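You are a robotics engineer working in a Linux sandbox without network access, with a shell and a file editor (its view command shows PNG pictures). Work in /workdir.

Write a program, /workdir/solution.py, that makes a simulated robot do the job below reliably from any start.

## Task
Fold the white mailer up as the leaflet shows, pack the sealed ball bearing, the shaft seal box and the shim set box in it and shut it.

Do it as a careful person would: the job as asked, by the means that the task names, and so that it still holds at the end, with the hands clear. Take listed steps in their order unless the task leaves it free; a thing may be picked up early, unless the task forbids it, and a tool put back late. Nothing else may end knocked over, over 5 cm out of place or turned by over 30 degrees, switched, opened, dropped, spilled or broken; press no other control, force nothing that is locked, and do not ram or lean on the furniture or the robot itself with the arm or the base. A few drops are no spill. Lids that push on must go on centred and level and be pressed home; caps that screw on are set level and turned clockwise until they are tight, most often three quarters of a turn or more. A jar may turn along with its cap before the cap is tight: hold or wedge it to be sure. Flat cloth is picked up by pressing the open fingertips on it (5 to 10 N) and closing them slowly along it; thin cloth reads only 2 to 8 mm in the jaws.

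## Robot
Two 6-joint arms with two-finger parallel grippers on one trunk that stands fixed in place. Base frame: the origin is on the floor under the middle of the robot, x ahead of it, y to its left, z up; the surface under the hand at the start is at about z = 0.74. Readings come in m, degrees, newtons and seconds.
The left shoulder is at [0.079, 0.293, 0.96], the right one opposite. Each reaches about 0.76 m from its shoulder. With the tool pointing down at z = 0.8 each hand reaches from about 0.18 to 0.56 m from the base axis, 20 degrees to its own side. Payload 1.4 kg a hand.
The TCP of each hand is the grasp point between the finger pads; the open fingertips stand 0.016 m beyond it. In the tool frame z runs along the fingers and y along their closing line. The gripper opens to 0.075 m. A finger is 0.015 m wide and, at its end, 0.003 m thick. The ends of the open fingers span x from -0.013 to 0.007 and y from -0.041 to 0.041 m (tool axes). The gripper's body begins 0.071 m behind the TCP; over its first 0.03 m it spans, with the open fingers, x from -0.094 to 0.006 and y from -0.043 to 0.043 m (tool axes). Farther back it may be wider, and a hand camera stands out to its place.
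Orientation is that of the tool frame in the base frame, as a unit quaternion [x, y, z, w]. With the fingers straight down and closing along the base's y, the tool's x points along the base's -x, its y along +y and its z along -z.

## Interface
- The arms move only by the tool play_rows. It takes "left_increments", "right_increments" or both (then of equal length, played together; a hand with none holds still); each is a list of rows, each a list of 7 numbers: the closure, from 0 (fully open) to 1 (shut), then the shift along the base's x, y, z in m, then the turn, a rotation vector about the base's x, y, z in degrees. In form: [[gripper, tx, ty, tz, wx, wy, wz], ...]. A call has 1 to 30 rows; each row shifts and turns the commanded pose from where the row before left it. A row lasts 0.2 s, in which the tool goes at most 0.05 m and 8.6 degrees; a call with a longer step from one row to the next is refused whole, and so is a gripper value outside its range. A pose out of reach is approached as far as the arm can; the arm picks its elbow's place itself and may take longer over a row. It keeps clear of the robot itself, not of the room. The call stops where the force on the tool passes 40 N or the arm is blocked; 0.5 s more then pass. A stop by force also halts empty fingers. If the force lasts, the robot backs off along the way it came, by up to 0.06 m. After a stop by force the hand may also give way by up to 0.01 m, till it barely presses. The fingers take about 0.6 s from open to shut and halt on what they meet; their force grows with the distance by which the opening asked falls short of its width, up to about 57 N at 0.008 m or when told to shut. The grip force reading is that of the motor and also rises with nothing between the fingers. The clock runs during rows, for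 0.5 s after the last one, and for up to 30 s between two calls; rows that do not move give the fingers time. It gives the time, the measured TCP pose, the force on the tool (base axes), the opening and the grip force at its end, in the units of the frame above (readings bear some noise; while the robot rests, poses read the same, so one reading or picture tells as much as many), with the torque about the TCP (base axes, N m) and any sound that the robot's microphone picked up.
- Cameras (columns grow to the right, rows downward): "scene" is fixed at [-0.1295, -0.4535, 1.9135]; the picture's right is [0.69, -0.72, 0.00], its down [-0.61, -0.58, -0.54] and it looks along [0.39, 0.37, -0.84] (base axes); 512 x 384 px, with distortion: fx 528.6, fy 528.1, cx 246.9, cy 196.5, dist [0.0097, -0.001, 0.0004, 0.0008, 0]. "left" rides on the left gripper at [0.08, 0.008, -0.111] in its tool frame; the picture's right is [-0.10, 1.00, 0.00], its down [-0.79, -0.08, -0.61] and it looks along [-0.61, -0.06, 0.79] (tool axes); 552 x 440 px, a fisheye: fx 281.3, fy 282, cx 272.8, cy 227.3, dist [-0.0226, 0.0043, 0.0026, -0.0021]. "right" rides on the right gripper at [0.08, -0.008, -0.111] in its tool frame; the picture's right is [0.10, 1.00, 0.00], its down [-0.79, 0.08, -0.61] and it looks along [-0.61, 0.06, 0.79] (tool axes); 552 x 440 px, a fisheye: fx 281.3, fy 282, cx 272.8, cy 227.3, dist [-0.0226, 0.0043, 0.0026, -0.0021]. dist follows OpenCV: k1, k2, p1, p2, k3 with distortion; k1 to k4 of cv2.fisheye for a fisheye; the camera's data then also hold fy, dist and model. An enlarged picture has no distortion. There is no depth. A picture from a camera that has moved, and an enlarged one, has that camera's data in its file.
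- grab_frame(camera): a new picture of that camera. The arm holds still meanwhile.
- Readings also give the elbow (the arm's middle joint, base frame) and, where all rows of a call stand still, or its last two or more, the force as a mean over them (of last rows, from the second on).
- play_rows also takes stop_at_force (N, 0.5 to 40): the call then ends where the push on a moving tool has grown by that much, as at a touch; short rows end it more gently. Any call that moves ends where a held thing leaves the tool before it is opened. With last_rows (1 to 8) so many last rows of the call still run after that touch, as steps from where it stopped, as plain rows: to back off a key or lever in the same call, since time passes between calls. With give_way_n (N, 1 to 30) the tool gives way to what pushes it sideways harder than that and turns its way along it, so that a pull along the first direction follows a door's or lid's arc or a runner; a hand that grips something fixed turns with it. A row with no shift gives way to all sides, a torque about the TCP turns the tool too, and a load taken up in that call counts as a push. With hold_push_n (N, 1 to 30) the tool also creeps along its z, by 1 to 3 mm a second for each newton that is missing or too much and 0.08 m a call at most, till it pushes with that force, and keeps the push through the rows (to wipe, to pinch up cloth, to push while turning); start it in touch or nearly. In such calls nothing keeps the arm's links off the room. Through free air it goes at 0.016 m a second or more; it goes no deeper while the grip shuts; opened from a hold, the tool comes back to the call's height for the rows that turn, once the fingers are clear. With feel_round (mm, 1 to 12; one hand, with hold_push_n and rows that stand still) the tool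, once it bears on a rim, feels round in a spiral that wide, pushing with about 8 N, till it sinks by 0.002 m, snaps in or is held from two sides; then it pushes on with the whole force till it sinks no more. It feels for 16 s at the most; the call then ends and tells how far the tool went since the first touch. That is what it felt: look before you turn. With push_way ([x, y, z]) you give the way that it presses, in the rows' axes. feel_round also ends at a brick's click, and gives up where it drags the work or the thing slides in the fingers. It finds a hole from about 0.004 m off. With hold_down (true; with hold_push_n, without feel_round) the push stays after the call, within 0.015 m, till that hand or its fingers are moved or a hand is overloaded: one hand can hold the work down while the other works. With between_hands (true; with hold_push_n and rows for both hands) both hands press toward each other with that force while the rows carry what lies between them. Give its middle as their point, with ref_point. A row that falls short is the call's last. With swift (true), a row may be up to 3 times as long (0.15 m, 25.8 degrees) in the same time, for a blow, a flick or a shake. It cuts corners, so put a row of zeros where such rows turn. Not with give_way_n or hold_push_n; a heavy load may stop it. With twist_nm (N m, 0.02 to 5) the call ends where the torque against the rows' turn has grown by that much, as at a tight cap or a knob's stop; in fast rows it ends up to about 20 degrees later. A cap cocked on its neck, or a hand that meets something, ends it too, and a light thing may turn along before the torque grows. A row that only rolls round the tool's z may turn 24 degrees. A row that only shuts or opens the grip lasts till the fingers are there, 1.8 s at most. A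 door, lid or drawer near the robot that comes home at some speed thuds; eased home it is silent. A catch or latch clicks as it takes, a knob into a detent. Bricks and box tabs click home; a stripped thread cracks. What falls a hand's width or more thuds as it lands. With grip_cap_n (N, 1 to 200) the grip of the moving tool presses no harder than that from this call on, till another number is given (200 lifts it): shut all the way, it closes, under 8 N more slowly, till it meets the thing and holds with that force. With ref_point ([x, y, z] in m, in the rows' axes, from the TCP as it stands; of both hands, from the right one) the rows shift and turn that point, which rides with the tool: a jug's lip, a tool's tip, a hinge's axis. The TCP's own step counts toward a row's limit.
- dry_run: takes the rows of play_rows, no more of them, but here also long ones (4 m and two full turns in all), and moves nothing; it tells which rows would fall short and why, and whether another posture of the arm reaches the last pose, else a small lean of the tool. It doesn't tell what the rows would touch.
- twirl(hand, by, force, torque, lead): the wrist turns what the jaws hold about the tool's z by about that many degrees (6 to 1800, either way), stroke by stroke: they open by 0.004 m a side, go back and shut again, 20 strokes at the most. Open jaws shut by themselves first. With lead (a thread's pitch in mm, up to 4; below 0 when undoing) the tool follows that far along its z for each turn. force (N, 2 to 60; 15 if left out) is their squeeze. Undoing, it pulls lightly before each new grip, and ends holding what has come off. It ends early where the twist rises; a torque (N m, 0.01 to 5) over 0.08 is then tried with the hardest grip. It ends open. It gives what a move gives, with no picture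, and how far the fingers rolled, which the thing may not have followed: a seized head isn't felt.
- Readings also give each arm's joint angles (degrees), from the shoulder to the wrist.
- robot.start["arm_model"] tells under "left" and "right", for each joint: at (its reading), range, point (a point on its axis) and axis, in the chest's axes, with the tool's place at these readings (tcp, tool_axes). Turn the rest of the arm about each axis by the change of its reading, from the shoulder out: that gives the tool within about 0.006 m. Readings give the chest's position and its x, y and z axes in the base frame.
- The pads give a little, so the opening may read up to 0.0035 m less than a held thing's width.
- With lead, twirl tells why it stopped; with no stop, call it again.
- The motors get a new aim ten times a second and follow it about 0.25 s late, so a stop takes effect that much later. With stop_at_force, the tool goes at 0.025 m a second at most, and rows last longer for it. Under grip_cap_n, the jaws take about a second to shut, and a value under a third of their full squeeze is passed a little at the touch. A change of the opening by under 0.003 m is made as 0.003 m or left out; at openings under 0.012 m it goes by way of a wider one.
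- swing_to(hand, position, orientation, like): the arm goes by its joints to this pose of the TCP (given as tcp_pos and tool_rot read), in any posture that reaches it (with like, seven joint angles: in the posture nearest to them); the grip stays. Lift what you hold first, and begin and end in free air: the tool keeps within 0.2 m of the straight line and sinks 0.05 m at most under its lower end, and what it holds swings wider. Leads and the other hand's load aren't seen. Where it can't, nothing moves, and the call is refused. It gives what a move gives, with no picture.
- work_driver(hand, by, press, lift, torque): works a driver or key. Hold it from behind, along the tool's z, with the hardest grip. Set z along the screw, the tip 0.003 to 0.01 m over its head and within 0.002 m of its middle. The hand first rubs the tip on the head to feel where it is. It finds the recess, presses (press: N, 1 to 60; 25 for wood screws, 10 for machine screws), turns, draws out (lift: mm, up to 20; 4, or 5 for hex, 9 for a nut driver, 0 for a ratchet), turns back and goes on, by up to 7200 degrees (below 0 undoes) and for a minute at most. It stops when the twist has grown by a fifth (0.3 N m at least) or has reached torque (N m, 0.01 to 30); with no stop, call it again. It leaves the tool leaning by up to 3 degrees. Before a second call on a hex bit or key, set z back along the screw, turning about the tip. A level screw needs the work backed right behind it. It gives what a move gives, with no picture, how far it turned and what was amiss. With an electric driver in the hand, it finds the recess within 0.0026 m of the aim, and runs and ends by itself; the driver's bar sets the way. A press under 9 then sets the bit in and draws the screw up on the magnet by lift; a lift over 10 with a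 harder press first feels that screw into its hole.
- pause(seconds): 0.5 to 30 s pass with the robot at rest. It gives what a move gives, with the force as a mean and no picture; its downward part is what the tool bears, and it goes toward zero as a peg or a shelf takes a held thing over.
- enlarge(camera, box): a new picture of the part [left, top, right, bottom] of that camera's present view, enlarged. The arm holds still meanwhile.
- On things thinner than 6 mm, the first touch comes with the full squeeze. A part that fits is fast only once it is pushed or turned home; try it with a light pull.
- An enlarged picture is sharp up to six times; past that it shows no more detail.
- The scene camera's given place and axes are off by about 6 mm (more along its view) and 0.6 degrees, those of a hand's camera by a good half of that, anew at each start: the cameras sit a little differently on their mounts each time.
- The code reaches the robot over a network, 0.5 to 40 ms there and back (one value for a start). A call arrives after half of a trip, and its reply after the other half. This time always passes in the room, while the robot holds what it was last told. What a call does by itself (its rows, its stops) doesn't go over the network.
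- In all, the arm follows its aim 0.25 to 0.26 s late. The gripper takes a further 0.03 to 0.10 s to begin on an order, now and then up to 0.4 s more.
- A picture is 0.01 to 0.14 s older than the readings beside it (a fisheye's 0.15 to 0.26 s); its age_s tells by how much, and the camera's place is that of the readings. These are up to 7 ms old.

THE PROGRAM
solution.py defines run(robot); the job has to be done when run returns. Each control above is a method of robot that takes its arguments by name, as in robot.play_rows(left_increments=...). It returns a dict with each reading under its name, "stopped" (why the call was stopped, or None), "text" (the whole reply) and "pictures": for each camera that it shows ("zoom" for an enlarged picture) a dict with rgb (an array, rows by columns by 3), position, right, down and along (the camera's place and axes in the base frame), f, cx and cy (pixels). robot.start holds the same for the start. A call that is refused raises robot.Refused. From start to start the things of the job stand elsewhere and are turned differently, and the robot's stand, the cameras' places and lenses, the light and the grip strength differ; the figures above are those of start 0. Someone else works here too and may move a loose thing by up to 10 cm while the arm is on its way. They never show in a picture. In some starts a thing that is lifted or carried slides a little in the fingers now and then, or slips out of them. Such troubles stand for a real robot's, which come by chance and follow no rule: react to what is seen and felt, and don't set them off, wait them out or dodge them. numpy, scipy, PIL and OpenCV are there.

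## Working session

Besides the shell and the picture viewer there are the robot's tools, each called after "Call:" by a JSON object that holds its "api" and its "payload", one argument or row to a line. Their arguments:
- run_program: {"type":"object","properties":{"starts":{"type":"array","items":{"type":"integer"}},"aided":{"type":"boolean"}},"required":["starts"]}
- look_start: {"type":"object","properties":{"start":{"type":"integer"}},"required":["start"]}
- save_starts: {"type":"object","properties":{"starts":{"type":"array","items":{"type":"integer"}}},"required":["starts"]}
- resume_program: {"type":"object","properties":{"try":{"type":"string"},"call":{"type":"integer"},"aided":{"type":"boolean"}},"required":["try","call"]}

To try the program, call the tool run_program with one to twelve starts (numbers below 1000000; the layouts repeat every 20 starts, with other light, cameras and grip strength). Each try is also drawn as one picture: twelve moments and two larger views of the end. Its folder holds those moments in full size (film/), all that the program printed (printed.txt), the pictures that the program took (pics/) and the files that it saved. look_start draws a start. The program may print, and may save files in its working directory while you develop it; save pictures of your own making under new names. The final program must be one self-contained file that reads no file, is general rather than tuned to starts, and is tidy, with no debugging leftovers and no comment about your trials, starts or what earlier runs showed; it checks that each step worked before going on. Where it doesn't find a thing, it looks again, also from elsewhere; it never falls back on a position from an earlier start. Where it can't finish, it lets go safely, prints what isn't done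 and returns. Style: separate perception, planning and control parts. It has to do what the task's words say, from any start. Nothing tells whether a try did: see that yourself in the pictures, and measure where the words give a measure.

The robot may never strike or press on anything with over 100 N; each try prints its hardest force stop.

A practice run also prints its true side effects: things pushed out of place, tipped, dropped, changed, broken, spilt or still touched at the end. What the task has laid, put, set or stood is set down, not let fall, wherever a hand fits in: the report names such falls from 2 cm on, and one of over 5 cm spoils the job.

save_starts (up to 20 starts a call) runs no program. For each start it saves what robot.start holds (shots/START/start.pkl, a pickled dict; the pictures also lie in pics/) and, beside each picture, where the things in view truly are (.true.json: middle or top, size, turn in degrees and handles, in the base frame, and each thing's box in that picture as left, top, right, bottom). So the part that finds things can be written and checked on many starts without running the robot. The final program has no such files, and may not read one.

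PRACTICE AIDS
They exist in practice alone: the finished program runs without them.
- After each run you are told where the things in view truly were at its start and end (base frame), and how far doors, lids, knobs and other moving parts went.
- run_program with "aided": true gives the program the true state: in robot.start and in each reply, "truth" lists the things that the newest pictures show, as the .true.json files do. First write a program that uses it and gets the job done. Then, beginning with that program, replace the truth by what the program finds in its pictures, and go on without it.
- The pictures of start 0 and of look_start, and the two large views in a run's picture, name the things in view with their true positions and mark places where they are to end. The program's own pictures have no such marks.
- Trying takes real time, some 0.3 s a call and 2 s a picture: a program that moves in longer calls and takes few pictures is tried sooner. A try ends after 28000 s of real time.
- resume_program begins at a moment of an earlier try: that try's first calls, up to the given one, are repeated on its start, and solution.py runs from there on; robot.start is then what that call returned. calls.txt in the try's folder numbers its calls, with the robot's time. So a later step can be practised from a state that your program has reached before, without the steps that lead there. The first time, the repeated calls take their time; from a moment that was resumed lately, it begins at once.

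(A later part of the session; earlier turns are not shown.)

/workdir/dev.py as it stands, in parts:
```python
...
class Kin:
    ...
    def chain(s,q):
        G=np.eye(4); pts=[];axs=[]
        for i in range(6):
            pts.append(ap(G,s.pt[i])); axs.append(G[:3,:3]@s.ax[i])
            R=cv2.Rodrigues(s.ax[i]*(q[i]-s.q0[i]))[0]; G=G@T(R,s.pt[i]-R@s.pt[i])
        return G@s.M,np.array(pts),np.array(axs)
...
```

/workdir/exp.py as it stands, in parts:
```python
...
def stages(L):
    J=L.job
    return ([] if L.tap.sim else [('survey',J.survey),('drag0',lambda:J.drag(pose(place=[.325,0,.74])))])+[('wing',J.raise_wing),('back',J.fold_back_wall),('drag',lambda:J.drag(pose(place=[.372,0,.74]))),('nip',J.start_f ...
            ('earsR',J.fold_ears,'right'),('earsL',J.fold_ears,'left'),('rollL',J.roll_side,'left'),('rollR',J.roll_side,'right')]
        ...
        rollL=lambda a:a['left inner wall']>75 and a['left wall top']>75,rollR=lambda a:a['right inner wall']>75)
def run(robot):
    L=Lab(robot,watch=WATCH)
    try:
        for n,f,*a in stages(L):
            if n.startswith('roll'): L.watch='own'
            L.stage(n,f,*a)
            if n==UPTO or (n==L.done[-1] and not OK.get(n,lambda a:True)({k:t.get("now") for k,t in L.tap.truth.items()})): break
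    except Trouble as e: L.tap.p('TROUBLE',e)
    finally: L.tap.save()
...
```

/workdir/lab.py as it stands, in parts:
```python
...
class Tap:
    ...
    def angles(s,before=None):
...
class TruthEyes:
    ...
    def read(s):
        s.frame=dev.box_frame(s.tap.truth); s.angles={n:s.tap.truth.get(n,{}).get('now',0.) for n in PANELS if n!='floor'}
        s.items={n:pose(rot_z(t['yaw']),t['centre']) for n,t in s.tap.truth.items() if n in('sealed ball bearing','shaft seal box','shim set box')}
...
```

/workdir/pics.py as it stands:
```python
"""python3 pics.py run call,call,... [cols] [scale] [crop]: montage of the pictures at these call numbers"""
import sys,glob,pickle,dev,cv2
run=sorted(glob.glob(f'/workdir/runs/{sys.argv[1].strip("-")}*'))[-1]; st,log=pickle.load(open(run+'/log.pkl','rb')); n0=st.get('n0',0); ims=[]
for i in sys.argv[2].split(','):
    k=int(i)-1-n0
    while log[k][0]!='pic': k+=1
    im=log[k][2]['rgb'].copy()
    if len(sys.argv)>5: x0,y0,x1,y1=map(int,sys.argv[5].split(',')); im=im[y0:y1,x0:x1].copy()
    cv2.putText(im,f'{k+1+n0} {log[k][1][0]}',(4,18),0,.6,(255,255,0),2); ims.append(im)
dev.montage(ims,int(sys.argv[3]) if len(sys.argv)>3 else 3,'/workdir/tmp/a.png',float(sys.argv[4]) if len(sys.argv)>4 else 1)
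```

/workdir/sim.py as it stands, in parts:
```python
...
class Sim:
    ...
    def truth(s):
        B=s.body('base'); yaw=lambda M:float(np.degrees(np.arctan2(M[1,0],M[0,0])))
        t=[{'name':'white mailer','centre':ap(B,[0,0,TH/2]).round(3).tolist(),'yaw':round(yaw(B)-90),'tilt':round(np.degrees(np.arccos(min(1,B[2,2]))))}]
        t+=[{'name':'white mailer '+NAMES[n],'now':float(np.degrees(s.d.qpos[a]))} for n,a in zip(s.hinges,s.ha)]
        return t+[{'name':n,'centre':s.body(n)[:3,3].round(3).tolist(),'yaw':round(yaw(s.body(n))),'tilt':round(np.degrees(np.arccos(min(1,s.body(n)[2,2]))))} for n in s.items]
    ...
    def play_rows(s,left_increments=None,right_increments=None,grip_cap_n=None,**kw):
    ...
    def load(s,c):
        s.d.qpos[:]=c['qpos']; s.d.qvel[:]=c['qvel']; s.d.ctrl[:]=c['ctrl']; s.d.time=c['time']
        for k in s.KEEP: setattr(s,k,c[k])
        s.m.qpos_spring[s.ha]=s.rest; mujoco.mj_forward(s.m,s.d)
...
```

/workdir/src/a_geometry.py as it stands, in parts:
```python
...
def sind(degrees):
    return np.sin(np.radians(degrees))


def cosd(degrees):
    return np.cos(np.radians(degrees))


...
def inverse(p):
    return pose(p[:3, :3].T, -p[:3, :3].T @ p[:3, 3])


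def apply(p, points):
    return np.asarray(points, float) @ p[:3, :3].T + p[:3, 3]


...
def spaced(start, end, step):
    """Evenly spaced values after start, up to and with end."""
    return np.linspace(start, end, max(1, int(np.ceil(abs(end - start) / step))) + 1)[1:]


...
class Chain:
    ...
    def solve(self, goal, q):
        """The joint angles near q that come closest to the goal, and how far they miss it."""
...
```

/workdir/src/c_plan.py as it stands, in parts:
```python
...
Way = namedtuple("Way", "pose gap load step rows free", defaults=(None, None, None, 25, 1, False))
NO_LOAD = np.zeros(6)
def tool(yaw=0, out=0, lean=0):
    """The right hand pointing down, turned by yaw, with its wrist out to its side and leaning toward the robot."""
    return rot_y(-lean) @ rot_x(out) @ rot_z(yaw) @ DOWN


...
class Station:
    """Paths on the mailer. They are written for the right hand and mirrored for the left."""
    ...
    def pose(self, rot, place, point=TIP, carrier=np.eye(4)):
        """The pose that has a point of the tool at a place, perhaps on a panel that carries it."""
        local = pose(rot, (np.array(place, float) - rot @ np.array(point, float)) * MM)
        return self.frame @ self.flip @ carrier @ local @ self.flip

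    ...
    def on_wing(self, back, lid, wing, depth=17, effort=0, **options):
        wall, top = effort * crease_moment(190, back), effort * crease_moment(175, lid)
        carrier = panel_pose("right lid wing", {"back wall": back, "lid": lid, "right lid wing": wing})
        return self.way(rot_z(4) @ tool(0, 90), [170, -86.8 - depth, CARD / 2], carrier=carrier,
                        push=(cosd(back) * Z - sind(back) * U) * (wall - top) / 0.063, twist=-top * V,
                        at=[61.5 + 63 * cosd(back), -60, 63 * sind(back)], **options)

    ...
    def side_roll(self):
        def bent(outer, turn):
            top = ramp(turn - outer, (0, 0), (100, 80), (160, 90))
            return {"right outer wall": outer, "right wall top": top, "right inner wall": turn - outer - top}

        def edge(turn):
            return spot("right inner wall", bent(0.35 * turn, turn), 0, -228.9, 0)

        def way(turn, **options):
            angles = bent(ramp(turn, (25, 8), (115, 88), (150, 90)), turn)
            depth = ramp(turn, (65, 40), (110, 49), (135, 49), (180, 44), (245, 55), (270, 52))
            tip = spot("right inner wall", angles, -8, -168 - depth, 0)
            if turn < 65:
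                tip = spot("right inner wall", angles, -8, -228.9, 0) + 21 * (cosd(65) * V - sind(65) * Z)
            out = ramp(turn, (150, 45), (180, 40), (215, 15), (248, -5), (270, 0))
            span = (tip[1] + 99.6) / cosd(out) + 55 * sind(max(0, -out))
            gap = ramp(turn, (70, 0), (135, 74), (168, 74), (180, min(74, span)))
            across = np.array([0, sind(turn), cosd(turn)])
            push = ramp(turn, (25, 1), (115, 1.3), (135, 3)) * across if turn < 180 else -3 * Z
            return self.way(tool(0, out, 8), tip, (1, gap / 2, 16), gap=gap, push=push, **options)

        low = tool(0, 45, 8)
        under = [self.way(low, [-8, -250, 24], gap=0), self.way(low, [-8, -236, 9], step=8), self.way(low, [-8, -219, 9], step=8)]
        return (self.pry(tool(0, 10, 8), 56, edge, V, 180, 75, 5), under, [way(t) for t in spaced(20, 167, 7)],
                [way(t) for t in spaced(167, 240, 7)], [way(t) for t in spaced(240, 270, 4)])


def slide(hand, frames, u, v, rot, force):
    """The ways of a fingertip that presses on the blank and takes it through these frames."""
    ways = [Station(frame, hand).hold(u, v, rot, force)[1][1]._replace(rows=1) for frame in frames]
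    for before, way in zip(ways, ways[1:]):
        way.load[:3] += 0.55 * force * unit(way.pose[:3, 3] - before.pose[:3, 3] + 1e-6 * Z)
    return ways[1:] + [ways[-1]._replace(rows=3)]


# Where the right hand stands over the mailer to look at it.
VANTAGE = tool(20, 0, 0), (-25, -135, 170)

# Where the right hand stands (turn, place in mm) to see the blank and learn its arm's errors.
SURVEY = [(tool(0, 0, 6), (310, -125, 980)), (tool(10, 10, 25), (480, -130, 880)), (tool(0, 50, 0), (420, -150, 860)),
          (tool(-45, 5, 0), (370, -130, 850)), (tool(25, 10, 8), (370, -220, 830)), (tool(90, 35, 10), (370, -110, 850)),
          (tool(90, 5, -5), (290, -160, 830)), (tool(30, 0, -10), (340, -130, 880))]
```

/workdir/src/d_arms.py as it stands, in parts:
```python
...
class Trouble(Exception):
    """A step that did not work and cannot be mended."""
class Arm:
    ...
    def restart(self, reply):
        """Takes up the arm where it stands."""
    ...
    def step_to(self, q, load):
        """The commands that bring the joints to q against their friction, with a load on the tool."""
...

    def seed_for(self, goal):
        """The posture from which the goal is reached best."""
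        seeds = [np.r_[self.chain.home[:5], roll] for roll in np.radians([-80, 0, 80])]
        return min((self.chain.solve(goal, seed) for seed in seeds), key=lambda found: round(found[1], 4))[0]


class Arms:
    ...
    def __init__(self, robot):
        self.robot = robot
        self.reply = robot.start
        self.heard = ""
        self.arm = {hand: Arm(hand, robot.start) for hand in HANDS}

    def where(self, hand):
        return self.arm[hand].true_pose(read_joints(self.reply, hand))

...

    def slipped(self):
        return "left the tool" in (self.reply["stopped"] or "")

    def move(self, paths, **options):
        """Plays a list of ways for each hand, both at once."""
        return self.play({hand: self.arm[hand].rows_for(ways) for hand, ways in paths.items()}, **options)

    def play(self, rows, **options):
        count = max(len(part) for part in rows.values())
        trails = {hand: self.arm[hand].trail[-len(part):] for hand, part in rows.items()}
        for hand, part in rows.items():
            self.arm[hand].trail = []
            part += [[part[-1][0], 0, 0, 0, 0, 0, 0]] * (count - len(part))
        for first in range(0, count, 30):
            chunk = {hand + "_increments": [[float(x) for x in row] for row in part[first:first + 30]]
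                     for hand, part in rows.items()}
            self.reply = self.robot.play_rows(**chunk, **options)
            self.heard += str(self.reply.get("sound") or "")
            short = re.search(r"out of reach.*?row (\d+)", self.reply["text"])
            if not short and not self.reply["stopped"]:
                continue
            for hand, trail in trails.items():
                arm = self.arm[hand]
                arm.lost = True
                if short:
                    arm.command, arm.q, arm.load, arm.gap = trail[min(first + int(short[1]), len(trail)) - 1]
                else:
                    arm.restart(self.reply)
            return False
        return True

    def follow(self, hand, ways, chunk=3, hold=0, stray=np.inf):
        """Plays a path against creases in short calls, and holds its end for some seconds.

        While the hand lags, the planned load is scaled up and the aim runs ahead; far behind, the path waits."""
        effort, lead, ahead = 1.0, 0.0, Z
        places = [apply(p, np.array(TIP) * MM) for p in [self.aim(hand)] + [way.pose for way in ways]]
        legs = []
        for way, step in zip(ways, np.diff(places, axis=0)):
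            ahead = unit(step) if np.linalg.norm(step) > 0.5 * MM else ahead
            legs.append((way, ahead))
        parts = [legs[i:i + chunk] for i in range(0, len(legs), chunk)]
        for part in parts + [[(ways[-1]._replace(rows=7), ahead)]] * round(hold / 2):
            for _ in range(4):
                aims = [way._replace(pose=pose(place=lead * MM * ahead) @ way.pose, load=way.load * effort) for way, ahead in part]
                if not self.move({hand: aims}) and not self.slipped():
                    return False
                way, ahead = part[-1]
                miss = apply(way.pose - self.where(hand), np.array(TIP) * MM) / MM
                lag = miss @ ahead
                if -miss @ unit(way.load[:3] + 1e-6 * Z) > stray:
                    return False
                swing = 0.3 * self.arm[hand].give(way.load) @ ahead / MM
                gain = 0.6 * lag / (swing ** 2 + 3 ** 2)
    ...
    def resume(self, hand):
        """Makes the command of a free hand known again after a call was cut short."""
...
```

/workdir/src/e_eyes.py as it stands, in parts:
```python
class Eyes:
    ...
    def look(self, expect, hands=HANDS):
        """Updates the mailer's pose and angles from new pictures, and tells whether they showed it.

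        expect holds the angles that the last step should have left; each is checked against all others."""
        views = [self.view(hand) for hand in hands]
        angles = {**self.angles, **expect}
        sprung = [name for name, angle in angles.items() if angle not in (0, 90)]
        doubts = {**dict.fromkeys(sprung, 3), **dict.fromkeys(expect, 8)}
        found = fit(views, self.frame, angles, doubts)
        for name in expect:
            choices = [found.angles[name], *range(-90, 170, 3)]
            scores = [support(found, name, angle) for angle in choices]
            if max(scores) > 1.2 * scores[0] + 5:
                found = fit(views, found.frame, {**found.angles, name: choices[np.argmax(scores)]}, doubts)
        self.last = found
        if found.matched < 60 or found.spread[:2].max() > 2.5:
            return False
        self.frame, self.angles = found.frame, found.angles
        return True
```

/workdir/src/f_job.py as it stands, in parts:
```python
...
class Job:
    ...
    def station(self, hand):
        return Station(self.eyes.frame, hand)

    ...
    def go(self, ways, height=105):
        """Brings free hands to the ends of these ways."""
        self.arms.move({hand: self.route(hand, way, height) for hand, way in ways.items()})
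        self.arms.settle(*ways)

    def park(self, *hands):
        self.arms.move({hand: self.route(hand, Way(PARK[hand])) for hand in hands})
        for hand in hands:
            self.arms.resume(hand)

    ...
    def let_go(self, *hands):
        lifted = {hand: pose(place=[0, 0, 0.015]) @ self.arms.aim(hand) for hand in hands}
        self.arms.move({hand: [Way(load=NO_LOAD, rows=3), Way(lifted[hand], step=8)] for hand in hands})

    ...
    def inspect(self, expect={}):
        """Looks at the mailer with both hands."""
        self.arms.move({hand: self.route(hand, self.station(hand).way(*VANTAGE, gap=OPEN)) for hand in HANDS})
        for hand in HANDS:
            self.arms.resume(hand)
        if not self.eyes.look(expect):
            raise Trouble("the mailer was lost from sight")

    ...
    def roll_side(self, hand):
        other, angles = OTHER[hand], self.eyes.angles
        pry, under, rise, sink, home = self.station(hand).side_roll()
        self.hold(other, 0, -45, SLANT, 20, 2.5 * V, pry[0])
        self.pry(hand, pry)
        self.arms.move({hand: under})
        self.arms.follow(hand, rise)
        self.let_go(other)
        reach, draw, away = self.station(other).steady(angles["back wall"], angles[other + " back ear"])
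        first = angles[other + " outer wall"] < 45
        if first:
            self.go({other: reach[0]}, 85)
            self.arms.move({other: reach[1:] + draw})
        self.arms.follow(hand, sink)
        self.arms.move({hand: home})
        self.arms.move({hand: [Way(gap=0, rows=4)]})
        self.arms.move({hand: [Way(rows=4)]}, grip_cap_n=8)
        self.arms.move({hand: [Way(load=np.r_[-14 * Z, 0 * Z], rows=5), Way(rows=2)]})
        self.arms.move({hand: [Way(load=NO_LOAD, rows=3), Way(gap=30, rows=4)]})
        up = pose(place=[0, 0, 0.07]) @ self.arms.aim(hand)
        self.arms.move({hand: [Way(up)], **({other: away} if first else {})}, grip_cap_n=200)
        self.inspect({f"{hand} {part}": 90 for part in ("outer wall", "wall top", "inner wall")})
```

```bash
cd /workdir
python3 - <<'E'
import re
p='src/d_arms.py'; s=open(p).read()
old=s[s.index("    def play(self, rows, **options):"):s.index("    def follow(")]
new='''    def play(self, rows, carrying=False, **options):
        """Plays rows, and tells whether all of them ran. Unless a part is carried, card may leave the jaws on the way."""
        count = max(len(part) for part in rows.values())
        trails = {hand: self.arm[hand].trail[-len(part):] for hand, part in rows.items()}
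        for hand, part in rows.items():
            self.arm[hand].trail = []
            part += [[part[-1][0], 0, 0, 0, 0, 0, 0]] * (count - len(part))
        for first in range(0, count, 30):
            chunk = {hand + "_increments": [[float(x) for x in row] for row in part[first:first + 30]]
                     for hand, part in rows.items()}
            self.reply = self.robot.play_rows(**chunk, **options)
            self.clicks += str(self.reply.get("heard")).count("click")
            short = re.search(r"out of reach.*?row (\\d+)", self.reply["text"])
            if not short and not self.reply["stopped"]:
                continue
            row = short or re.search(r"row (\\d+)", self.reply["text"])
            done = first + (int(row[1]) if row else 30)
            for hand, trail in trails.items():
                arm = self.arm[hand]
                arm.lost = True
                if short:
                    arm.command, arm.q, arm.load, arm.gap = trail[min(done, len(trail)) - 1]
                else:
                    arm.restart(self.reply)
            if carrying or "left the tool" not in (self.reply["stopped"] or ""):
                return False
            return self.play({hand: self.arm[hand].retrace(trail[min(done, len(trail) - 1):])
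                              for hand, trail in trails.items()}, **options)
        return True

'''
s=s.replace(old,new).replace('self.heard = ""','self.clicks = 0')
s=s.replace('''    def slipped(self):
        return "left the tool" in (self.reply["stopped"] or "")

''','').replace("if not self.move({hand: aims}) and not self.slipped():","if not self.move({hand: aims}):")
s=s.replace('''    def seed_for(self''','''    def retrace(self, trail):
        """The rows that take up the rest of a path that was cut short."""
        rows = []
        for _, q, load, self.gap in trail:
            rows += self.step_to(q, load)
        return rows

    def seed_for(self''')
open(p,'w').write(s)

p='src/c_plan.py'; s=open(p).read()
s=s.replace('''[way(t) for t in spaced(240, 270, 4)])
''','''[way(t) for t in spaced(240, 270, 4)])

    def side_lock(self, squeeze):
        """The jaws hold the double wall shut and stroke it downward, so that its tabs drop into their slots."""
        def way(z, **options):
            return self.way(tool(0, 0, 8), [-8, -95, z], **options)

        return ([Way(load=NO_LOAD, gap=22, rows=2), way(24, step=6), Way(rows=2)], [Way(gap=0), Way(rows=7)],
                [way(21, push=-1.4 * squeeze * Z, rows=4), way(11, push=-1.4 * squeeze * Z, rows=5)])

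    def side_press(self):
        """The way out of the box, the way above the double wall, and the ways to press its top home."""
        def way(z, **options):
            return self.way(tool(90), [0, -93, z], **options)

        return ([Way(load=NO_LOAD, rows=2), Way(gap=28, rows=2), self.way(tool(0, 0, 8), [-8, -95, 85])], way(78, gap=0),
                [way(67, step=4), way(66, push=-21 * Z, rows=5), Way(rows=2)])
''')
open(p,'w').write(s)

p='src/f_job.py'; s=open(p).read()
old=s[s.index("        self.arms.move({hand: [Way(gap=0, rows=4)]})\n        self.arms.move({hand: [Way(rows=4)]}, grip_cap_n=8)"):]
new='''        self.lock_side(hand)
        if first:
            self.arms.move({other: away})
        self.press_side(hand, first)

    def lock_side(self, hand):
        for squeeze in (7.5, 10, 7.5, 13):
            clicks = self.arms.clicks
            tip = apply(inverse(self.eyes.frame) @ self.arms.where(hand), np.array(TIP) * MM)
            self.eyes.frame = self.eyes.frame @ pose(place=[0, tip[1] - SIGN[hand] * 95 * MM, 0])
            rise, shut, stroke = self.station(hand).side_lock(squeeze)
            self.arms.move({hand: rise})
            self.arms.move({hand: shut}, grip_cap_n=squeeze)
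            self.arms.move({hand: stroke})
            if self.arms.clicks > clicks:
                return
        raise Trouble("the tabs of a side wall would not click home")

    def press_side(self, hand, first):
        out, above, press = self.station(hand).side_press()
        self.arms.move({hand: out})
        self.park(OTHER[hand])
        self.go({hand: above}, 80)
        self.arms.move({hand: press}, grip_cap_n=200)
        self.let_go(hand)
        self.eyes.angles.update({f"{hand} {part}": 90 for part in ("outer wall", "wall top", "inner wall", "front ear", "back ear")})
        self.inspect({"front wall": 89, "back wall": 89})
'''
s=s.replace(old,new)
open(p,'w').write(s)

p='src/e_eyes.py'; s=open(p).read()
s=s.replace("choices = [found.angles[name], *range(-90, 170, 3)]","choices = [found.angles[name], *range(min(expect[name] - 40, -15), max(expect[name] + 40, 15), 3)]")
s=s.replace("found.matched < 60","found.matched < 150")
open(p,'w').write(s)
E
echo "import sys; sys.path.insert(0,'/workdir'); from exp import run" > solution.py; sed -i "s/if n.startswith('roll'): L.watch='own'/if n.startswith('rollR'): L.watch='own'/" exp.py; python3 -c "import exp"
```

```text
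(no output)
```

Call:
{"api": "resume_program", "payload": {
  "try": "036_start11",
  "call": 177,
  "aided": true
}}

```text
start 11: the program ran to its end; ended at 469 s after 90 calls; force stops 0; side effects: kit mailer is still touched; picture: runs/046_start11/film.png
truly, at the start (base frame, m): white mailer middle [0.331, -0.001, 0.741], turned -90.0 degrees; sealed ball bearing middle [0.477, 0.334, 0.75], turned -121.0 degrees; white mailer inside top [0.335, -0.001, 0.743], turned -90.0 degrees; shaft seal box middle [0.584, -0.193, 0.749], turned -78.0 degrees; shim set box middle [0.42, -0.291, 0.748], turned 17.0 degrees; white mailer right outer wall middle [0.331, -0.131, 0.741], turned to 0.0 degrees (shut 90.0, open 0.0); white mailer right wall top middle [0.331, -0.166, 0.741], turned to 0.0 degrees (shut 90.0, open 0.0); white mailer right front ear middle [0.239, -0.123, 0.741], turned to -0.0 degrees (shut 90.0, open 0.0); white mailer right inner wall middle [0.331, -0.2, 0.741], turned to 0.0 degrees (shut 90.0, open 0.0); white mailer right back ear middle [0.423, -0.123, 0.741], turned to 0.0 degrees (shut 90.0, open 0.0); white mailer left front ear middle [0.24, 0.122, 0.741], turned to -0.0 degrees (shut 90.0, open 0.0); white mailer front wall middle [0.238, -0.001, 0.741], turned to 0.0 degrees (shut 90.0, open 0.0); white mailer left outer wall middle [0.331, 0.129, 0.741], turned to 0.0 degrees (shut 90.0, open 0.0); white mailer left wall top middle [0.331, 0.164, 0.741], turned to 0.0 degrees (shut 90.0, open 0.0); white mailer back wall middle [0.424, -0.001, 0.741], turned to -0.0 degrees (shut 90.0, open 0.0); white mailer left inner wall middle [0.332, 0.198, 0.741], turned to 0.0 degrees (shut 90.0, open 0.0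)
truly, at the end (base frame, m): white mailer middle [0.377, -0.004, 0.741], turned -91.0 degrees; sealed ball bearing middle [0.477, 0.334, 0.75], turned -121.0 degrees; white mailer inside top [0.381, -0.004, 0.743], turned -91.0 degrees; shaft seal box middle [0.584, -0.193, 0.749], turned -78.0 degrees; shim set box middle [0.42, -0.291, 0.748], turned 17.0 degrees; white mailer right inner wall middle [0.373, -0.2, 0.758], turned to 2.3 degrees (shut 90.0, open 0.0); white mailer left inner wall middle [0.379, 0.087, 0.773], turned to 89.3 degrees (shut 90.0, open 0.0); white mailer left outer wall middle [0.379, 0.095, 0.773], turned to 89.6 degrees (shut 90.0, open 0.0); white mailer right wall top middle [0.373, -0.168, 0.746], turned to 16.7 degrees (shut 90.0, open 0.0); white mailer left back ear middle [0.413, 0.09, 0.772], turned to 89.5 degrees (shut 90.0, open 0.0); white mailer left wall top middle [0.379, 0.091, 0.805], turned to 90.1 degrees (shut 90.0, open 0.0); white mailer front wall middle [0.315, -0.003, 0.773], turned to 87.9 degrees (shut 90.0, open 0.0); white mailer back wall middle [0.439, -0.005, 0.773], turned to 89.7 degrees (shut 90.0, open 0.0); white mailer right outer wall middle [0.374, -0.134, 0.743], turned to 2.7 degrees (shut 90.0, open 0.0); white mailer right back ear middle [0.409, -0.103, 0.772], turned to 81.9 degrees (shut 90.0, open 0.0); white mailer right front ear middle [0.34, -0.101, 0.773], turned to 83.1 degrees (shut 90.0, open 0.0)
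truly, parts that move: white mailer right outer wall turns from 90 (shut) to 0 (open) degrees: 0 at the start, 0 to 12.8 on the way, 2.7 at the end; white mailer right wall top turns from 90 (shut) to 0 (open) degrees: 0 at the start, 0 to 50.8 on the way, 16.7 at the end; white mailer right front ear turns from 90 (shut) to 0 (open) degrees: -0 at the start, -0 to 83.3 on the way, 83.1 at the end; white mailer right inner wall turns from 90 (shut) to 0 (open) degrees: 0 at the start, 0 to 16 on the way, 2.3 at the end; white mailer right back ear turns from 90 (shut) to 0 (open) degrees: 0 at the start, 0 to 83.6 on the way, 81.9 at the end; white mailer left front ear turns from 90 (shut) to 0 (open) degrees: -0 at the start, -0 to 91.1 on the way, 89.5 at the end; white mailer front wall turns from 90 (shut) to 0 (open) degrees: 0 at the start, 0 to 87.9 on the way, 87.9 at the end; white mailer left outer wall turns from 90 (shut) to 0 (open) degrees: 0 at the start, 0 to 90.4 on the way, 89.6 at the end
```

```bash
cd /workdir && cat runs/046_start11/log.txt | cut -c1-180
```

```text
-- rollL
[178] go r(-0,-40,18) e(-0,-0,1) w0 l(7,206,14) e(2,-1,1) w56 BW=72 FW=84 LBE=83 LFE=84 L=-64 RBE=83 RFE=83 RLW=42 box=372,-2,1,y-1,t0 
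[182] hold r(1,-38,7) e(1,2,2) w0 box=372,-2,0,y-1,t0 
[183] 53 l(6,200,7) e(1,-2,1) w56  
[184] 54 x1.0+0 l(5,192,44) e(0,-4,4) w56 LIW=10 LOW=8 LWT=10 
[185] 54 x0.9-1 l(5,175,71) e(0,-6,2) w56 LIW=15 LOW=15 LWT=22 
[186] 54 x0.8-1 l(5,149,92) e(0,-8,-1) w56 LOW=21 LWT=39 
[187] 54 x0.7-2 l(5,143,96) e(-0,-5,-2) w56 LOW=25 
[188] 55 l(4,195,67) e(-2,-3,1) w56 LIW=1 LOW=6 LWT=16 
[189] 153 l(-10,218,10) e(-2,-1,1) w0  
[190] 154 x1.0+0 l(-7,197,52) e(1,-3,3) w0 LIW=4 LOW=18 LWT=23 
[191] 154 x0.9-2 l(-7,171,81) e(1,-1,0) w0 LIW=6 LOW=34 LWT=28 
[192] 154 x0.9-1 l(-9,144,100) e(-1,-0,1) w15 LOW=54 
[193] 154 x1.0-1 l(-7,114,104) e(-1,-0,1) w39 LFE=86 LOW=73 
[194] 154 x1.0-0 l(-7,90,92) e(-2,-3,2) w63 LBE=88 LFE=89 LIW=9 LOW=85 LWT=34 
[195] 154 x1.0+0 l(-7,78,72) e(-2,-3,2) w74 LBE=96 LIW=12 LOW=90 LWT=42 
[196] 154 x1.0-0 l(-7,74,57) e(-3,-2,2) w74 LBE=98 LIW=18 LWT=57 
[198] go r(31,-100,88) e(-1,1,0) w27 LIW=20 
[199] 160 r(24,-99,44) e(-4,-1,1) w2 BW=89 LBE=90 LWT=61 box=372,-1,0,y-2,t0 
[200] 161 x1.0+0 l(-6,74,42) e(-1,1,-1) w64 LFE=91 LWT=82 
[201] 161 x1.0-0 l(-8,73,35) e(-1,-0,0) w55 LFE=89 LIW=28 LOW=88 LWT=90 box=373,-2,0,y-2,t0 
[202] 161 x1.0-0 l(-7,75,26) e(0,-2,1) w42 LIW=47 LWT=92 box=373,-3,1,y-2,t0 
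[203] 161 x1.0+0 l(-8,78,18) e(-0,-4,-0) w36 LIW=58 
  NOTE 204 ['stopped in row 8 (left hand): the held thing left the tool; the commanded pose is now the measured one'] []
[205] 162 l(-8,91,14) e(0,-4,2) w9 LIW=110 LOW=90 LWT=70 box=373,-6,1,y-1,t0 
[205] 162 l(-8,91,14) e(0,-4,2) w9  
[206] 174 l(-9,97,25) e(-1,2,1) w22 LIW=104 LWT=75 box=373,-5,1,y-1,t0 
[207] 175 l(-7,95,26) e(1,0,2) w10 box=375,-4,1,y-3,t0 
  NOTE 208 ['heard: click, click'] [('heard', 'click, click')]
[208] 176 l(-8,95,7) e(-0,0,-4) w10 FW=88 LIW=100 LWT=80 box=375,-3,1,y-3,t0 
[209] 165 r(5,-101,78) e(-1,-4,-5) w24 box=377,-2,0,y-2,t0 
[210] 183 l(0,92,88) e(8,-3,3) w28 box=377,-4,0,y-1,t0 
[212] go l(1,93,79) e(1,-0,1) w0  
[213] 186 l(-2,94,64) e(-2,1,-2) w0 LIW=89 LWT=90 box=377,-4,1,y-1,t0 
  LOOK[218] True m358 sp1.2 at 371,1,y-1 off -6,5,y0.4 FW=89/88 BW=89/90 L=-56/-63 RLW=-86/42 1.2s
== rollL done: call 219 t=409 BW=90 FW=88 LBE=90 LFE=90 LIW=89 LOW=90 LWT=90 L=-63 RBE=82 RFE=83 RLW=42 box=377,-4,1,y-1,t0
-- rollR
[220] go l(-1,38,18) e(-1,-1,0) w0 r(1,-212,6) e(-5,-6,-8) w56  
[224] hold l(-3,37,4) e(-3,-2,-1) w0 box=377,-4,0,y-1,t0 
[226] 53 r(1,-203,6) e(-4,-1,-1) w56  
[228] 54 x1.0+0 r(2,-198,36) e(-4,-1,-3) w56 RIW=8 ROW=5 RWT=9 
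[230] 54 x1.1+1 r(2,-176,66) e(-3,5,-5) w56 RIW=16 ROW=10 RWT=30 
[232] 54 x1.1+1 r(2,-148,84) e(-3,8,-10) w56 RWT=51 
[234] 56 r(2,-154,107) e(-3,2,-7) w56 RIW=2 RWT=21 
[235] go r(1,-212,7) e(-4,-6,-7) w56 ROW=0 RWT=18 
[240] 53 r(-2,-188,8) e(-7,14,2) w56 RIW=4 ROW=4 RWT=23 
[242] 54 x1.0+0 r(7,-175,42) e(2,21,2) w56 RIW=6 ROW=13 RWT=30 
[244] 56 r(1,-193,53) e(-4,3,-6) w56 RIW=4 ROW=6 RWT=22 
[245] go r(-1,-211,6) e(-6,-5,-7) w56 ROW=0 RWT=18 
[250] 53 r(3,-187,9) e(-3,14,2) w56 ROW=4 RWT=23 
[252] 54 x1.0+0 r(6,-175,40) e(1,21,0) w56 RIW=6 ROW=13 RWT=30 
[254] 56 r(0,-193,53) e(-5,3,-7) w56 RIW=4 ROW=6 RWT=22 
[255] go r(-1,-210,6) e(-6,-4,-7) w56 ROW=0 RWT=18 
[260] 53 r(5,-185,9) e(-0,16,2) w56 ROW=5 RWT=25 
[262] 54 x1.0+0 r(8,-174,42) e(3,22,2) w56 RIW=6 ROW=13 RWT=30 
[264] 56 r(3,-194,54) e(-2,2,-6) w56 RIW=4 ROW=6 RWT=22 
[265] go r(-0,-210,7) e(-5,-4,-6) w56 ROW=0 RWT=20 
TROUBLE a panel would not lift
```

```bash
cd /workdir
python3 - <<'E'
p='src/d_arms.py'; s=open(p).read()
s=s.replace('''            for hand, trail in trails.items():
                arm = self.arm[hand]
                arm.lost = True
                if short:
                    arm.command, arm.q, arm.load, arm.gap = trail[min(done, len(trail)) - 1]
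                else:
                    arm.restart(self.reply)
''','''            for hand, arm in self.arm.items():
                if not short:
                    arm.restart(self.reply)
                elif hand in trails:
                    arm.command, arm.q, arm.load, arm.gap = trails[hand][min(done, len(trails[hand])) - 1]
                arm.lost |= not short or hand in trails
''')
open(p,'w').write(s)
p='exp.py'; s=open(p).read()
s=s.replace("    try:\n        for n,f,*a in stages(L):","    try:\n        if L.tap.resumed: fix(L)\n        for n,f,*a in stages(L):")
s=s.replace("def run(robot):","def fix(L):\n    L.eyes.angles['right lid wing']=abs(L.tap.truth['right lid wing']['now'])\n    for h in HANDS: L.arms.arm[h].lost=True; L.arms.resume(h)\ndef run(robot):")
s=s.replace("            if n.startswith('rollR'): L.watch='own'\n","")
open(p,'w').write(s)
E
```

```text
(no output)
```

Call:
{"api": "resume_program", "payload": {
  "try": "046_start11",
  "call": 219,
  "aided": true
}}

```text
start 11: the program ran to its end; ended at 493 s after 46 calls; force stops 0; side effects: none; picture: runs/047_start11/film.png
truly, at the start (base frame, m): white mailer middle [0.331, -0.001, 0.741], turned -90.0 degrees; sealed ball bearing middle [0.477, 0.334, 0.75], turned -121.0 degrees; white mailer inside top [0.335, -0.001, 0.743], turned -90.0 degrees; shaft seal box middle [0.584, -0.193, 0.749], turned -78.0 degrees; shim set box middle [0.42, -0.291, 0.748], turned 17.0 degrees; white mailer right outer wall middle [0.331, -0.131, 0.741], turned to 0.0 degrees (shut 90.0, open 0.0); white mailer right wall top middle [0.331, -0.166, 0.741], turned to 0.0 degrees (shut 90.0, open 0.0); white mailer right front ear middle [0.239, -0.123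, 0.741], turned to -0.0 degrees (shut 90.0, open 0.0); white mailer right inner wall middle [0.331, -0.2, 0.741], turned to 0.0 degrees (shut 90.0, open 0.0); white mailer right back ear middle [0.423, -0.123, 0.741], turned to 0.0 degrees (shut 90.0, open 0.0); white mailer left front ear middle [0.24, 0.122, 0.741], turned to -0.0 degrees (shut 90.0, open 0.0); white mailer front wall middle [0.238, -0.001, 0.741], turned to 0.0 degrees (shut 90.0, open 0.0); white mailer left outer wall middle [0.331, 0.129, 0.741], turned to 0.0 degrees (shut 90.0, open 0.0); white mailer left wall top middle [0.331, 0.164, 0.741], turned to 0.0 degrees (shut 90.0, open 0.0); white mailer back wall middle [0.424, -0.001, 0.741], turned to -0.0 degrees (shut 90.0, open 0.0); white mailer left inner wall middle [0.332, 0.198, 0.741], turned to 0.0 degrees (shut 90.0, open 0.0)
truly, at the end (base frame, m): white mailer middle [0.381, 0.0, 0.741], turned -92.0 degrees; sealed ball bearing middle [0.477, 0.334, 0.75], turned -121.0 degrees; white mailer inside top [0.385, 0.0, 0.743], turned -92.0 degrees; shim set box middle [0.42, -0.291, 0.748], turned 17.0 degrees; white mailer right wall top middle [0.378, -0.096, 0.805], turned to 88.6 degrees (shut 90.0, open 0.0); white mailer left wall top middle [0.384, 0.095, 0.805], turned to 90.1 degrees (shut 90.0, open 0.0); white mailer right outer wall middle [0.378, -0.099, 0.773], turned to 89.6 degrees (shut 90.0, open 0.0); white mailer right inner wall middle [0.378, -0.092, 0.774], turned to 90.7 degrees (shut 90.0, open 0.0); white mailer left outer wall middle [0.384, 0.098, 0.773], turned to 89.6 degrees (shut 90.0, open 0.0); white mailer right lid wing middle [0.488, -0.109, 0.845], turned to 40.0 degrees (shut 90.0, open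 0.0); white mailer left inner wall middle [0.384, 0.091, 0.773], turned to 89.3 degrees (shut 90.0, open 0.0); white mailer left lid wing middle [0.501, 0.106, 0.831], turned to 0.0 degrees (shut 90.0, open 0.0); white mailer front wall middle [0.319, 0.002, 0.773], turned to 89.2 degrees (shut 90.0, open 0.0); white mailer lid middle [0.497, -0.004, 0.831], turned to -63.1 degrees (shut 90.0, open 0.0); white mailer back wall middle [0.443, -0.002, 0.773], turned to 89.0 degrees (shut 90.0, open 0.0); white mailer tuck flap middle [0.576, -0.006, 0.869], turned to 0.0 degrees (shut 90.0, open 0.0)
truly, parts that move: white mailer right outer wall turns from 90 (shut) to 0 (open) degrees: 0 at the start, 0 to 90.3 on the way, 89.6 at the end; white mailer right wall top turns from 90 (shut) to 0 (open) degrees: 0 at the start, -0.4 to 98.7 on the way, 88.6 at the end; white mailer right front ear turns from 90 (shut) to 0 (open) degrees: -0 at the start, -0 to 89.9 on the way, 89.5 at the end; white mailer right inner wall turns from 90 (shut) to 0 (open) degrees: 0 at the start, -0.3 to 109.3 on the way, 90.7 at the end; white mailer right back ear turns from 90 (shut) to 0 (open) degrees: 0 at the start, 0 to 89.9 on the way, 89.5 at the end; white mailer left front ear turns from 90 (shut) to 0 (open) degrees: -0 at the start, -0 to 91.1 on the way, 89.5 at the end; white mailer front wall turns from 90 (shut) to 0 (open) degrees: 0 at the start, 0 to 89.2 on the way, 89.2 at the end; white mailer left outer wall turns from 90 (shut) to 0 (open) degrees: 0 at the start, 0 to 90.4 on the way, 89.6 at the end
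```

```bash
cd /workdir && cat runs/047_start11/log.txt | cut -c1-180
```

```text
-- rollR
[222] go l(-0,39,18) e(-0,-0,0) w0 r(5,-207,13) e(-1,-1,-1) w56 BW=90 FW=88 LBE=90 LFE=90 LIW=89 LOW=90 LWT=90 L=-63 RBE=82 RFE=83 RLW=42 box=377,-4,1,y-1,t0 
[223] hold l(-1,36,5) e(-1,-4,-0) w0 box=377,-4,0,y-1,t0 
[224] 53 r(3,-203,6) e(-2,-1,-0) w56  
[225] 54 x1.0+0 r(2,-196,42) e(-3,-0,2) w56 RIW=9 ROW=6 RWT=10 
[226] 54 x1.0-0 r(11,-161,74) e(6,20,4) w56 RIW=0 ROW=1 RWT=0 
[227] 56 r(5,-174,90) e(-0,7,-0) w56  
[228] go r(5,-205,14) e(-1,2,0) w56  
[230] 53 r(4,-202,7) e(-2,-1,-0) w56  
[231] 54 x1.0+0 r(3,-196,41) e(-2,0,1) w56 RIW=10 ROW=6 RWT=10 
[232] 54 x1.0-0 r(4,-175,70) e(-1,6,-0) w56 RIW=15 ROW=12 RWT=28 
[233] 54 x0.9-0 r(4,-149,89) e(-1,8,-4) w56 ROW=20 RWT=43 
[234] 54 x0.8-1 r(4,-139,96) e(-1,9,-3) w56 ROW=25 RWT=45 
[235] 55 r(4,-194,67) e(-2,4,1) w56 RIW=3 ROW=7 RWT=19 
[236] 153 r(-11,-218,9) e(-3,1,0) w0  
[237] 154 x1.0+0 r(-8,-199,49) e(1,1,-0) w0 RIW=5 ROW=16 RWT=25 
[238] 154 x1.0+0 r(-7,-170,83) e(2,1,0) w0 RIW=8 ROW=32 RWT=34 
[239] 154 x1.0-0 r(-9,-142,101) e(-2,2,1) w15 RBE=86 RFE=85 ROW=52 
[240] 154 x0.9-1 r(-10,-113,104) e(-3,1,1) w38 RBE=88 RFE=88 ROW=70 
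[241] 154 x0.9-1 r(-8,-89,92) e(-3,3,2) w62 RIW=11 ROW=81 RWT=39 
[242] 154 x1.0-0 r(-7,-79,72) e(-3,2,1) w74 RBE=90 RFE=90 RIW=13 ROW=90 RWT=44 
[243] 154 x1.0-0 r(-9,-76,53) e(-5,-0,-2) w74 RWT=67 
[245] 161 x1.0+0 r(-8,-73,40) e(-3,0,-3) w64 RWT=89 
[246] 161 x0.9-1 r(-8,-71,36) e(-1,2,0) w55 RIW=18 RWT=99 box=378,-1,0,y-1,t0 
[247] 161 x0.9-1 r(-7,-73,27) e(0,4,2) w46 RIW=38 box=378,2,0,y-1,t0 
[248] 161 x1.1+1 r(-8,-78,18) e(0,4,-0) w36 RIW=53 box=378,0,0,y0,t0 
  NOTE 249 ['stopped in row 8 (right hand): the held thing left the tool; the commanded pose is now the measured one'] []
[250] 162 r(-7,-89,13) e(1,6,1) w13 RIW=109 RWT=70 box=378,3,1,y-1,t0 
[250] 162 r(-7,-89,13) e(1,6,1) w13  
[251] 174 r(-8,-96,23) e(-0,-1,-1) w22 box=376,-1,0,y1,t0 
[252] 175 r(-8,-96,25) e(-0,-1,1) w9 RWT=72 box=381,0,1,y-2,t0 
  NOTE 253 ['heard: click, click'] [('heard', 'click, click')]
[253] 176 r(-7,-96,13) e(1,-1,2) w10 RIW=100 RWT=80 box=381,0,0,y-2,t0 
[254] 183 r(-2,-93,85) e(6,2,0) w28  
[257] go r(1,-95,78) e(1,-2,0) w0 RLW=40 
[259] 186 r(-2,-95,66) e(-2,-3,0) w0 RIW=91 RWT=90 box=381,0,1,y-2,t0 
  LOOK[264] True m264 sp1.3 at 373,2,y-1 off -8,2,y0.7 FW=91/89 BW=87/89 L=-57/-63 1.2s
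== rollR done: call 265 t=493 BW=89 FW=89 LBE=90 LFE=90 LIW=89 LOW=90 LWT=90 L=-63 RBE=90 RFE=90 RIW=91 RLW=40 ROW=90 RWT=89 box=381,0,0,y-2,t0
```

```bash
cd /workdir
python3 pics.py 047 263,264 2 1; cat tmp/p1.py | head -30
```

```text
import sys; sys.path.insert(0,'/workdir')
from lab import *
import json
np.set_printoptions(precision=1)
def draw(v,rgb,F):
    im=rgb.copy(); e=OUTLINE.seen(v,F.frame,F.angles)
    if len(e.panel):
        sh,ok=match(v,e,2)
        for p,c,o in zip(e.pixels,e.cut,ok): cv2.circle(im,tuple(int(z*8) for z in p),7,((255,0,255) if c else (255,0,0)) if o else (0,0,255),-1,shift=3)
    return im
if __name__=='__main__':
  ims=[]
  for i in range(20):
    st=pickle.load(open(f'shots/{i}/start.pkl','rb')); T={}
    for f in glob.glob(f'shots/{i}/pics/*.true.json'):
        d=json.load(open(f)); d=d if isinstance(d,list) else d.get('things',d)
        for t in d: T[t['name']]=t
    B=dev.box_frame(T); out=[]
    for h in HANDS:
        p=st['pictures'][h]; t0=time.time(); v=View(p,camera_pose(p),white_of(p)); f,sc=find_blank(v,.74); t1=time.time()
        F=fit(v,f,{},{},(20,4),(30,20,14,9,5,3,2)); D=inverse(B)@F.frame
        out.append(f'{sc:.2f} n{F.matched} {D[:3,3]/MM} {np.degrees(log_rot(D[:3,:3]))} sp{F.spread[:3].max():.1f}')
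        if i in(1,4,15): ims.append(draw(v,p['rgb'],F))
    print(i,*out,f'{t1-t0:.1f} {time.time()-t1:.1f}s')
  dev.montage(ims,3,'tmp/a.png',.9)
```

View /workdir/tmp/a.png

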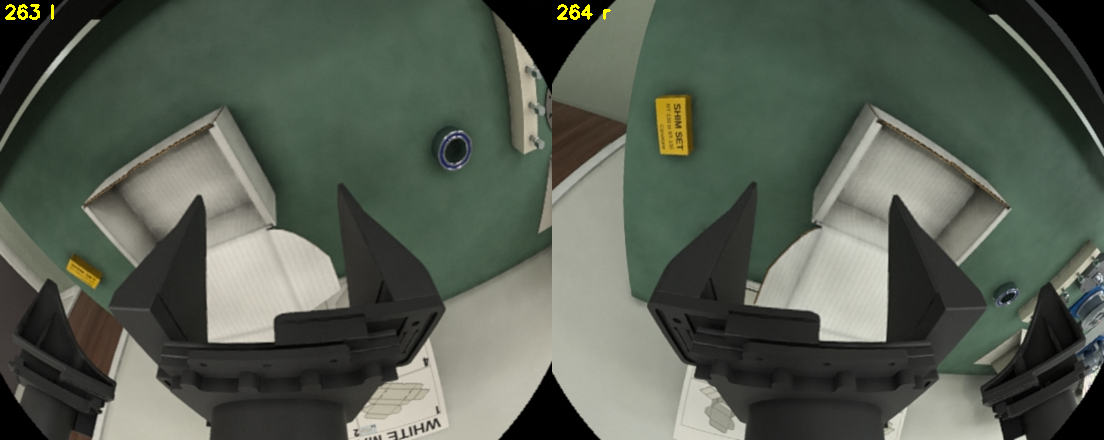

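View /workdir/runs/047_start11/film.png

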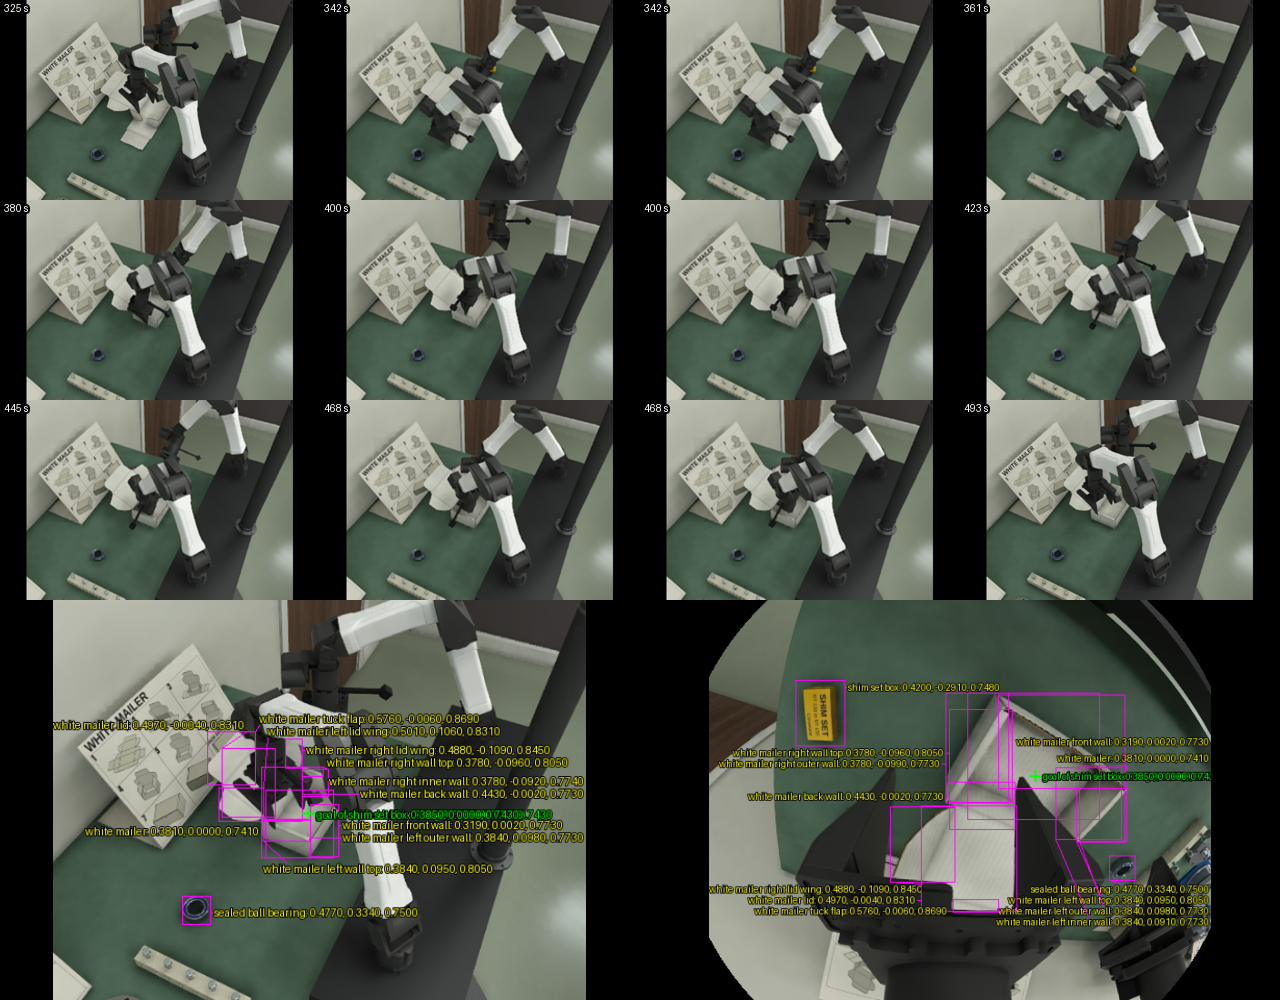

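```bash
cd /workdir
cat > tmp/r1.py <<'E'
import sys; sys.path.insert(0,'/workdir')
from lab import *
st=pickle.load(open('/workdir/shots/11/start.pkl','rb')); arm=Arm('right',st)
def ik(P):
    q=arm.seed_for(P); q,m=arm.chain.solve(P,q); return f'{m*1e3:4.0f} {np.degrees(q).round().astype(int).tolist()}'
if __name__=='__main__':
  for x in (.34,.375):
    S=Station(pose(place=[x,0,.74]),'right'); print('x',x)
    for w in (15,25,110,125,135,145,155): print(' wing',w,ik(S.on_wing(89,-63,w,20).pose))
    for v in (-50,0):
      for lean in (0,10,20): print(' edge',v,lean,ik(S.pose(tool(90,0,lean),[205,v,130])))
    for e,t in ((75,15),(50,110),(45,130),(95,58),(105,58)):
        C=np.array([61.5,-45,64.6])+119.2*np.array([cosd(e),0,sind(e)])+20*np.array([cosd(e+t),0,sind(e+t)]); print(' tuck',e,t,ik(S.pose(tool(90,0,e+t-90),C)))
E
python3 tmp/r1.py
```

```text
x 0.34
 wing 15    0 [3, 46, 103, 10, 16, -4]
 wing 25    0 [5, 39, 109, 7, 27, 2]
 wing 110    0 [39, 43, 74, 58, 119, 43]
 wing 125    0 [42, 62, 45, 85, 129, 56]
 wing 135   25 [43, 64, 47, 86, 133, 60]
 wing 145   53 [44, 65, 49, 86, 138, 63]
 wing 155   81 [44, 66, 50, 86, 142, 65]
 edge -50 0   52 [31, 64, 27, 86, 90, -61]
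 edge -50 10   15 [33, 65, 27, 76, 96, -58]
 edge -50 20    0 [35, 57, 44, 62, 101, -57]
 edge 0 0   78 [35, 64, 27, 86, 90, -59]
 edge 0 10   33 [37, 66, 27, 72, 96, -55]
 edge 0 20   10 [39, 66, 27, 68, 102, -53]
 tuck 75 15   12 [39, 47, 44, 86, 90, -51]
 tuck 50 110    0 [53, 29, 124, -31, 138, -66]
 tuck 45 130    0 [53, 44, 127, -73, 143, -83]
 tuck 95 58    0 [63, 13, 126, 0, 143, -48]
 tuck 105 58    0 [69, 17, 135, -21, 153, -53]
x 0.375
 wing 15    0 [3, 51, 91, 17, 16, -5]
 wing 25    0 [4, 44, 98, 13, 27, 1]
 wing 110    0 [36, 50, 62, 62, 119, 40]
 wing 125    8 [39, 68, 34, 86, 129, 51]
 wing 135   33 [41, 68, 37, 86, 135, 55]
 wing 145   59 [42, 69, 40, 86, 140, 58]
 wing 155   86 [42, 70, 41, 86, 144, 60]
 edge -50 0   81 [30, 64, 27, 86, 89, -65]
 edge -50 10   33 [31, 66, 27, 71, 95, -61]
 edge -50 20    8 [33, 66, 27, 67, 101, -59]
 edge 0 0  106 [34, 63, 27, 86, 89, -62]
 edge 0 10   50 [35, 67, 27, 67, 96, -58]
 edge 0 20   26 [37, 67, 27, 63, 102, -57]
 tuck 75 15   24 [37, 52, 37, 86, 90, -54]
 tuck 50 110    0 [49, 32, 118, -31, 135, -69]
 tuck 45 130    0 [49, 46, 121, -70, 139, -84]
 tuck 95 58    0 [58, 16, 123, -5, 139, -54]
 tuck 105 58    0 [63, 19, 133, -28, 149, -60]
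```

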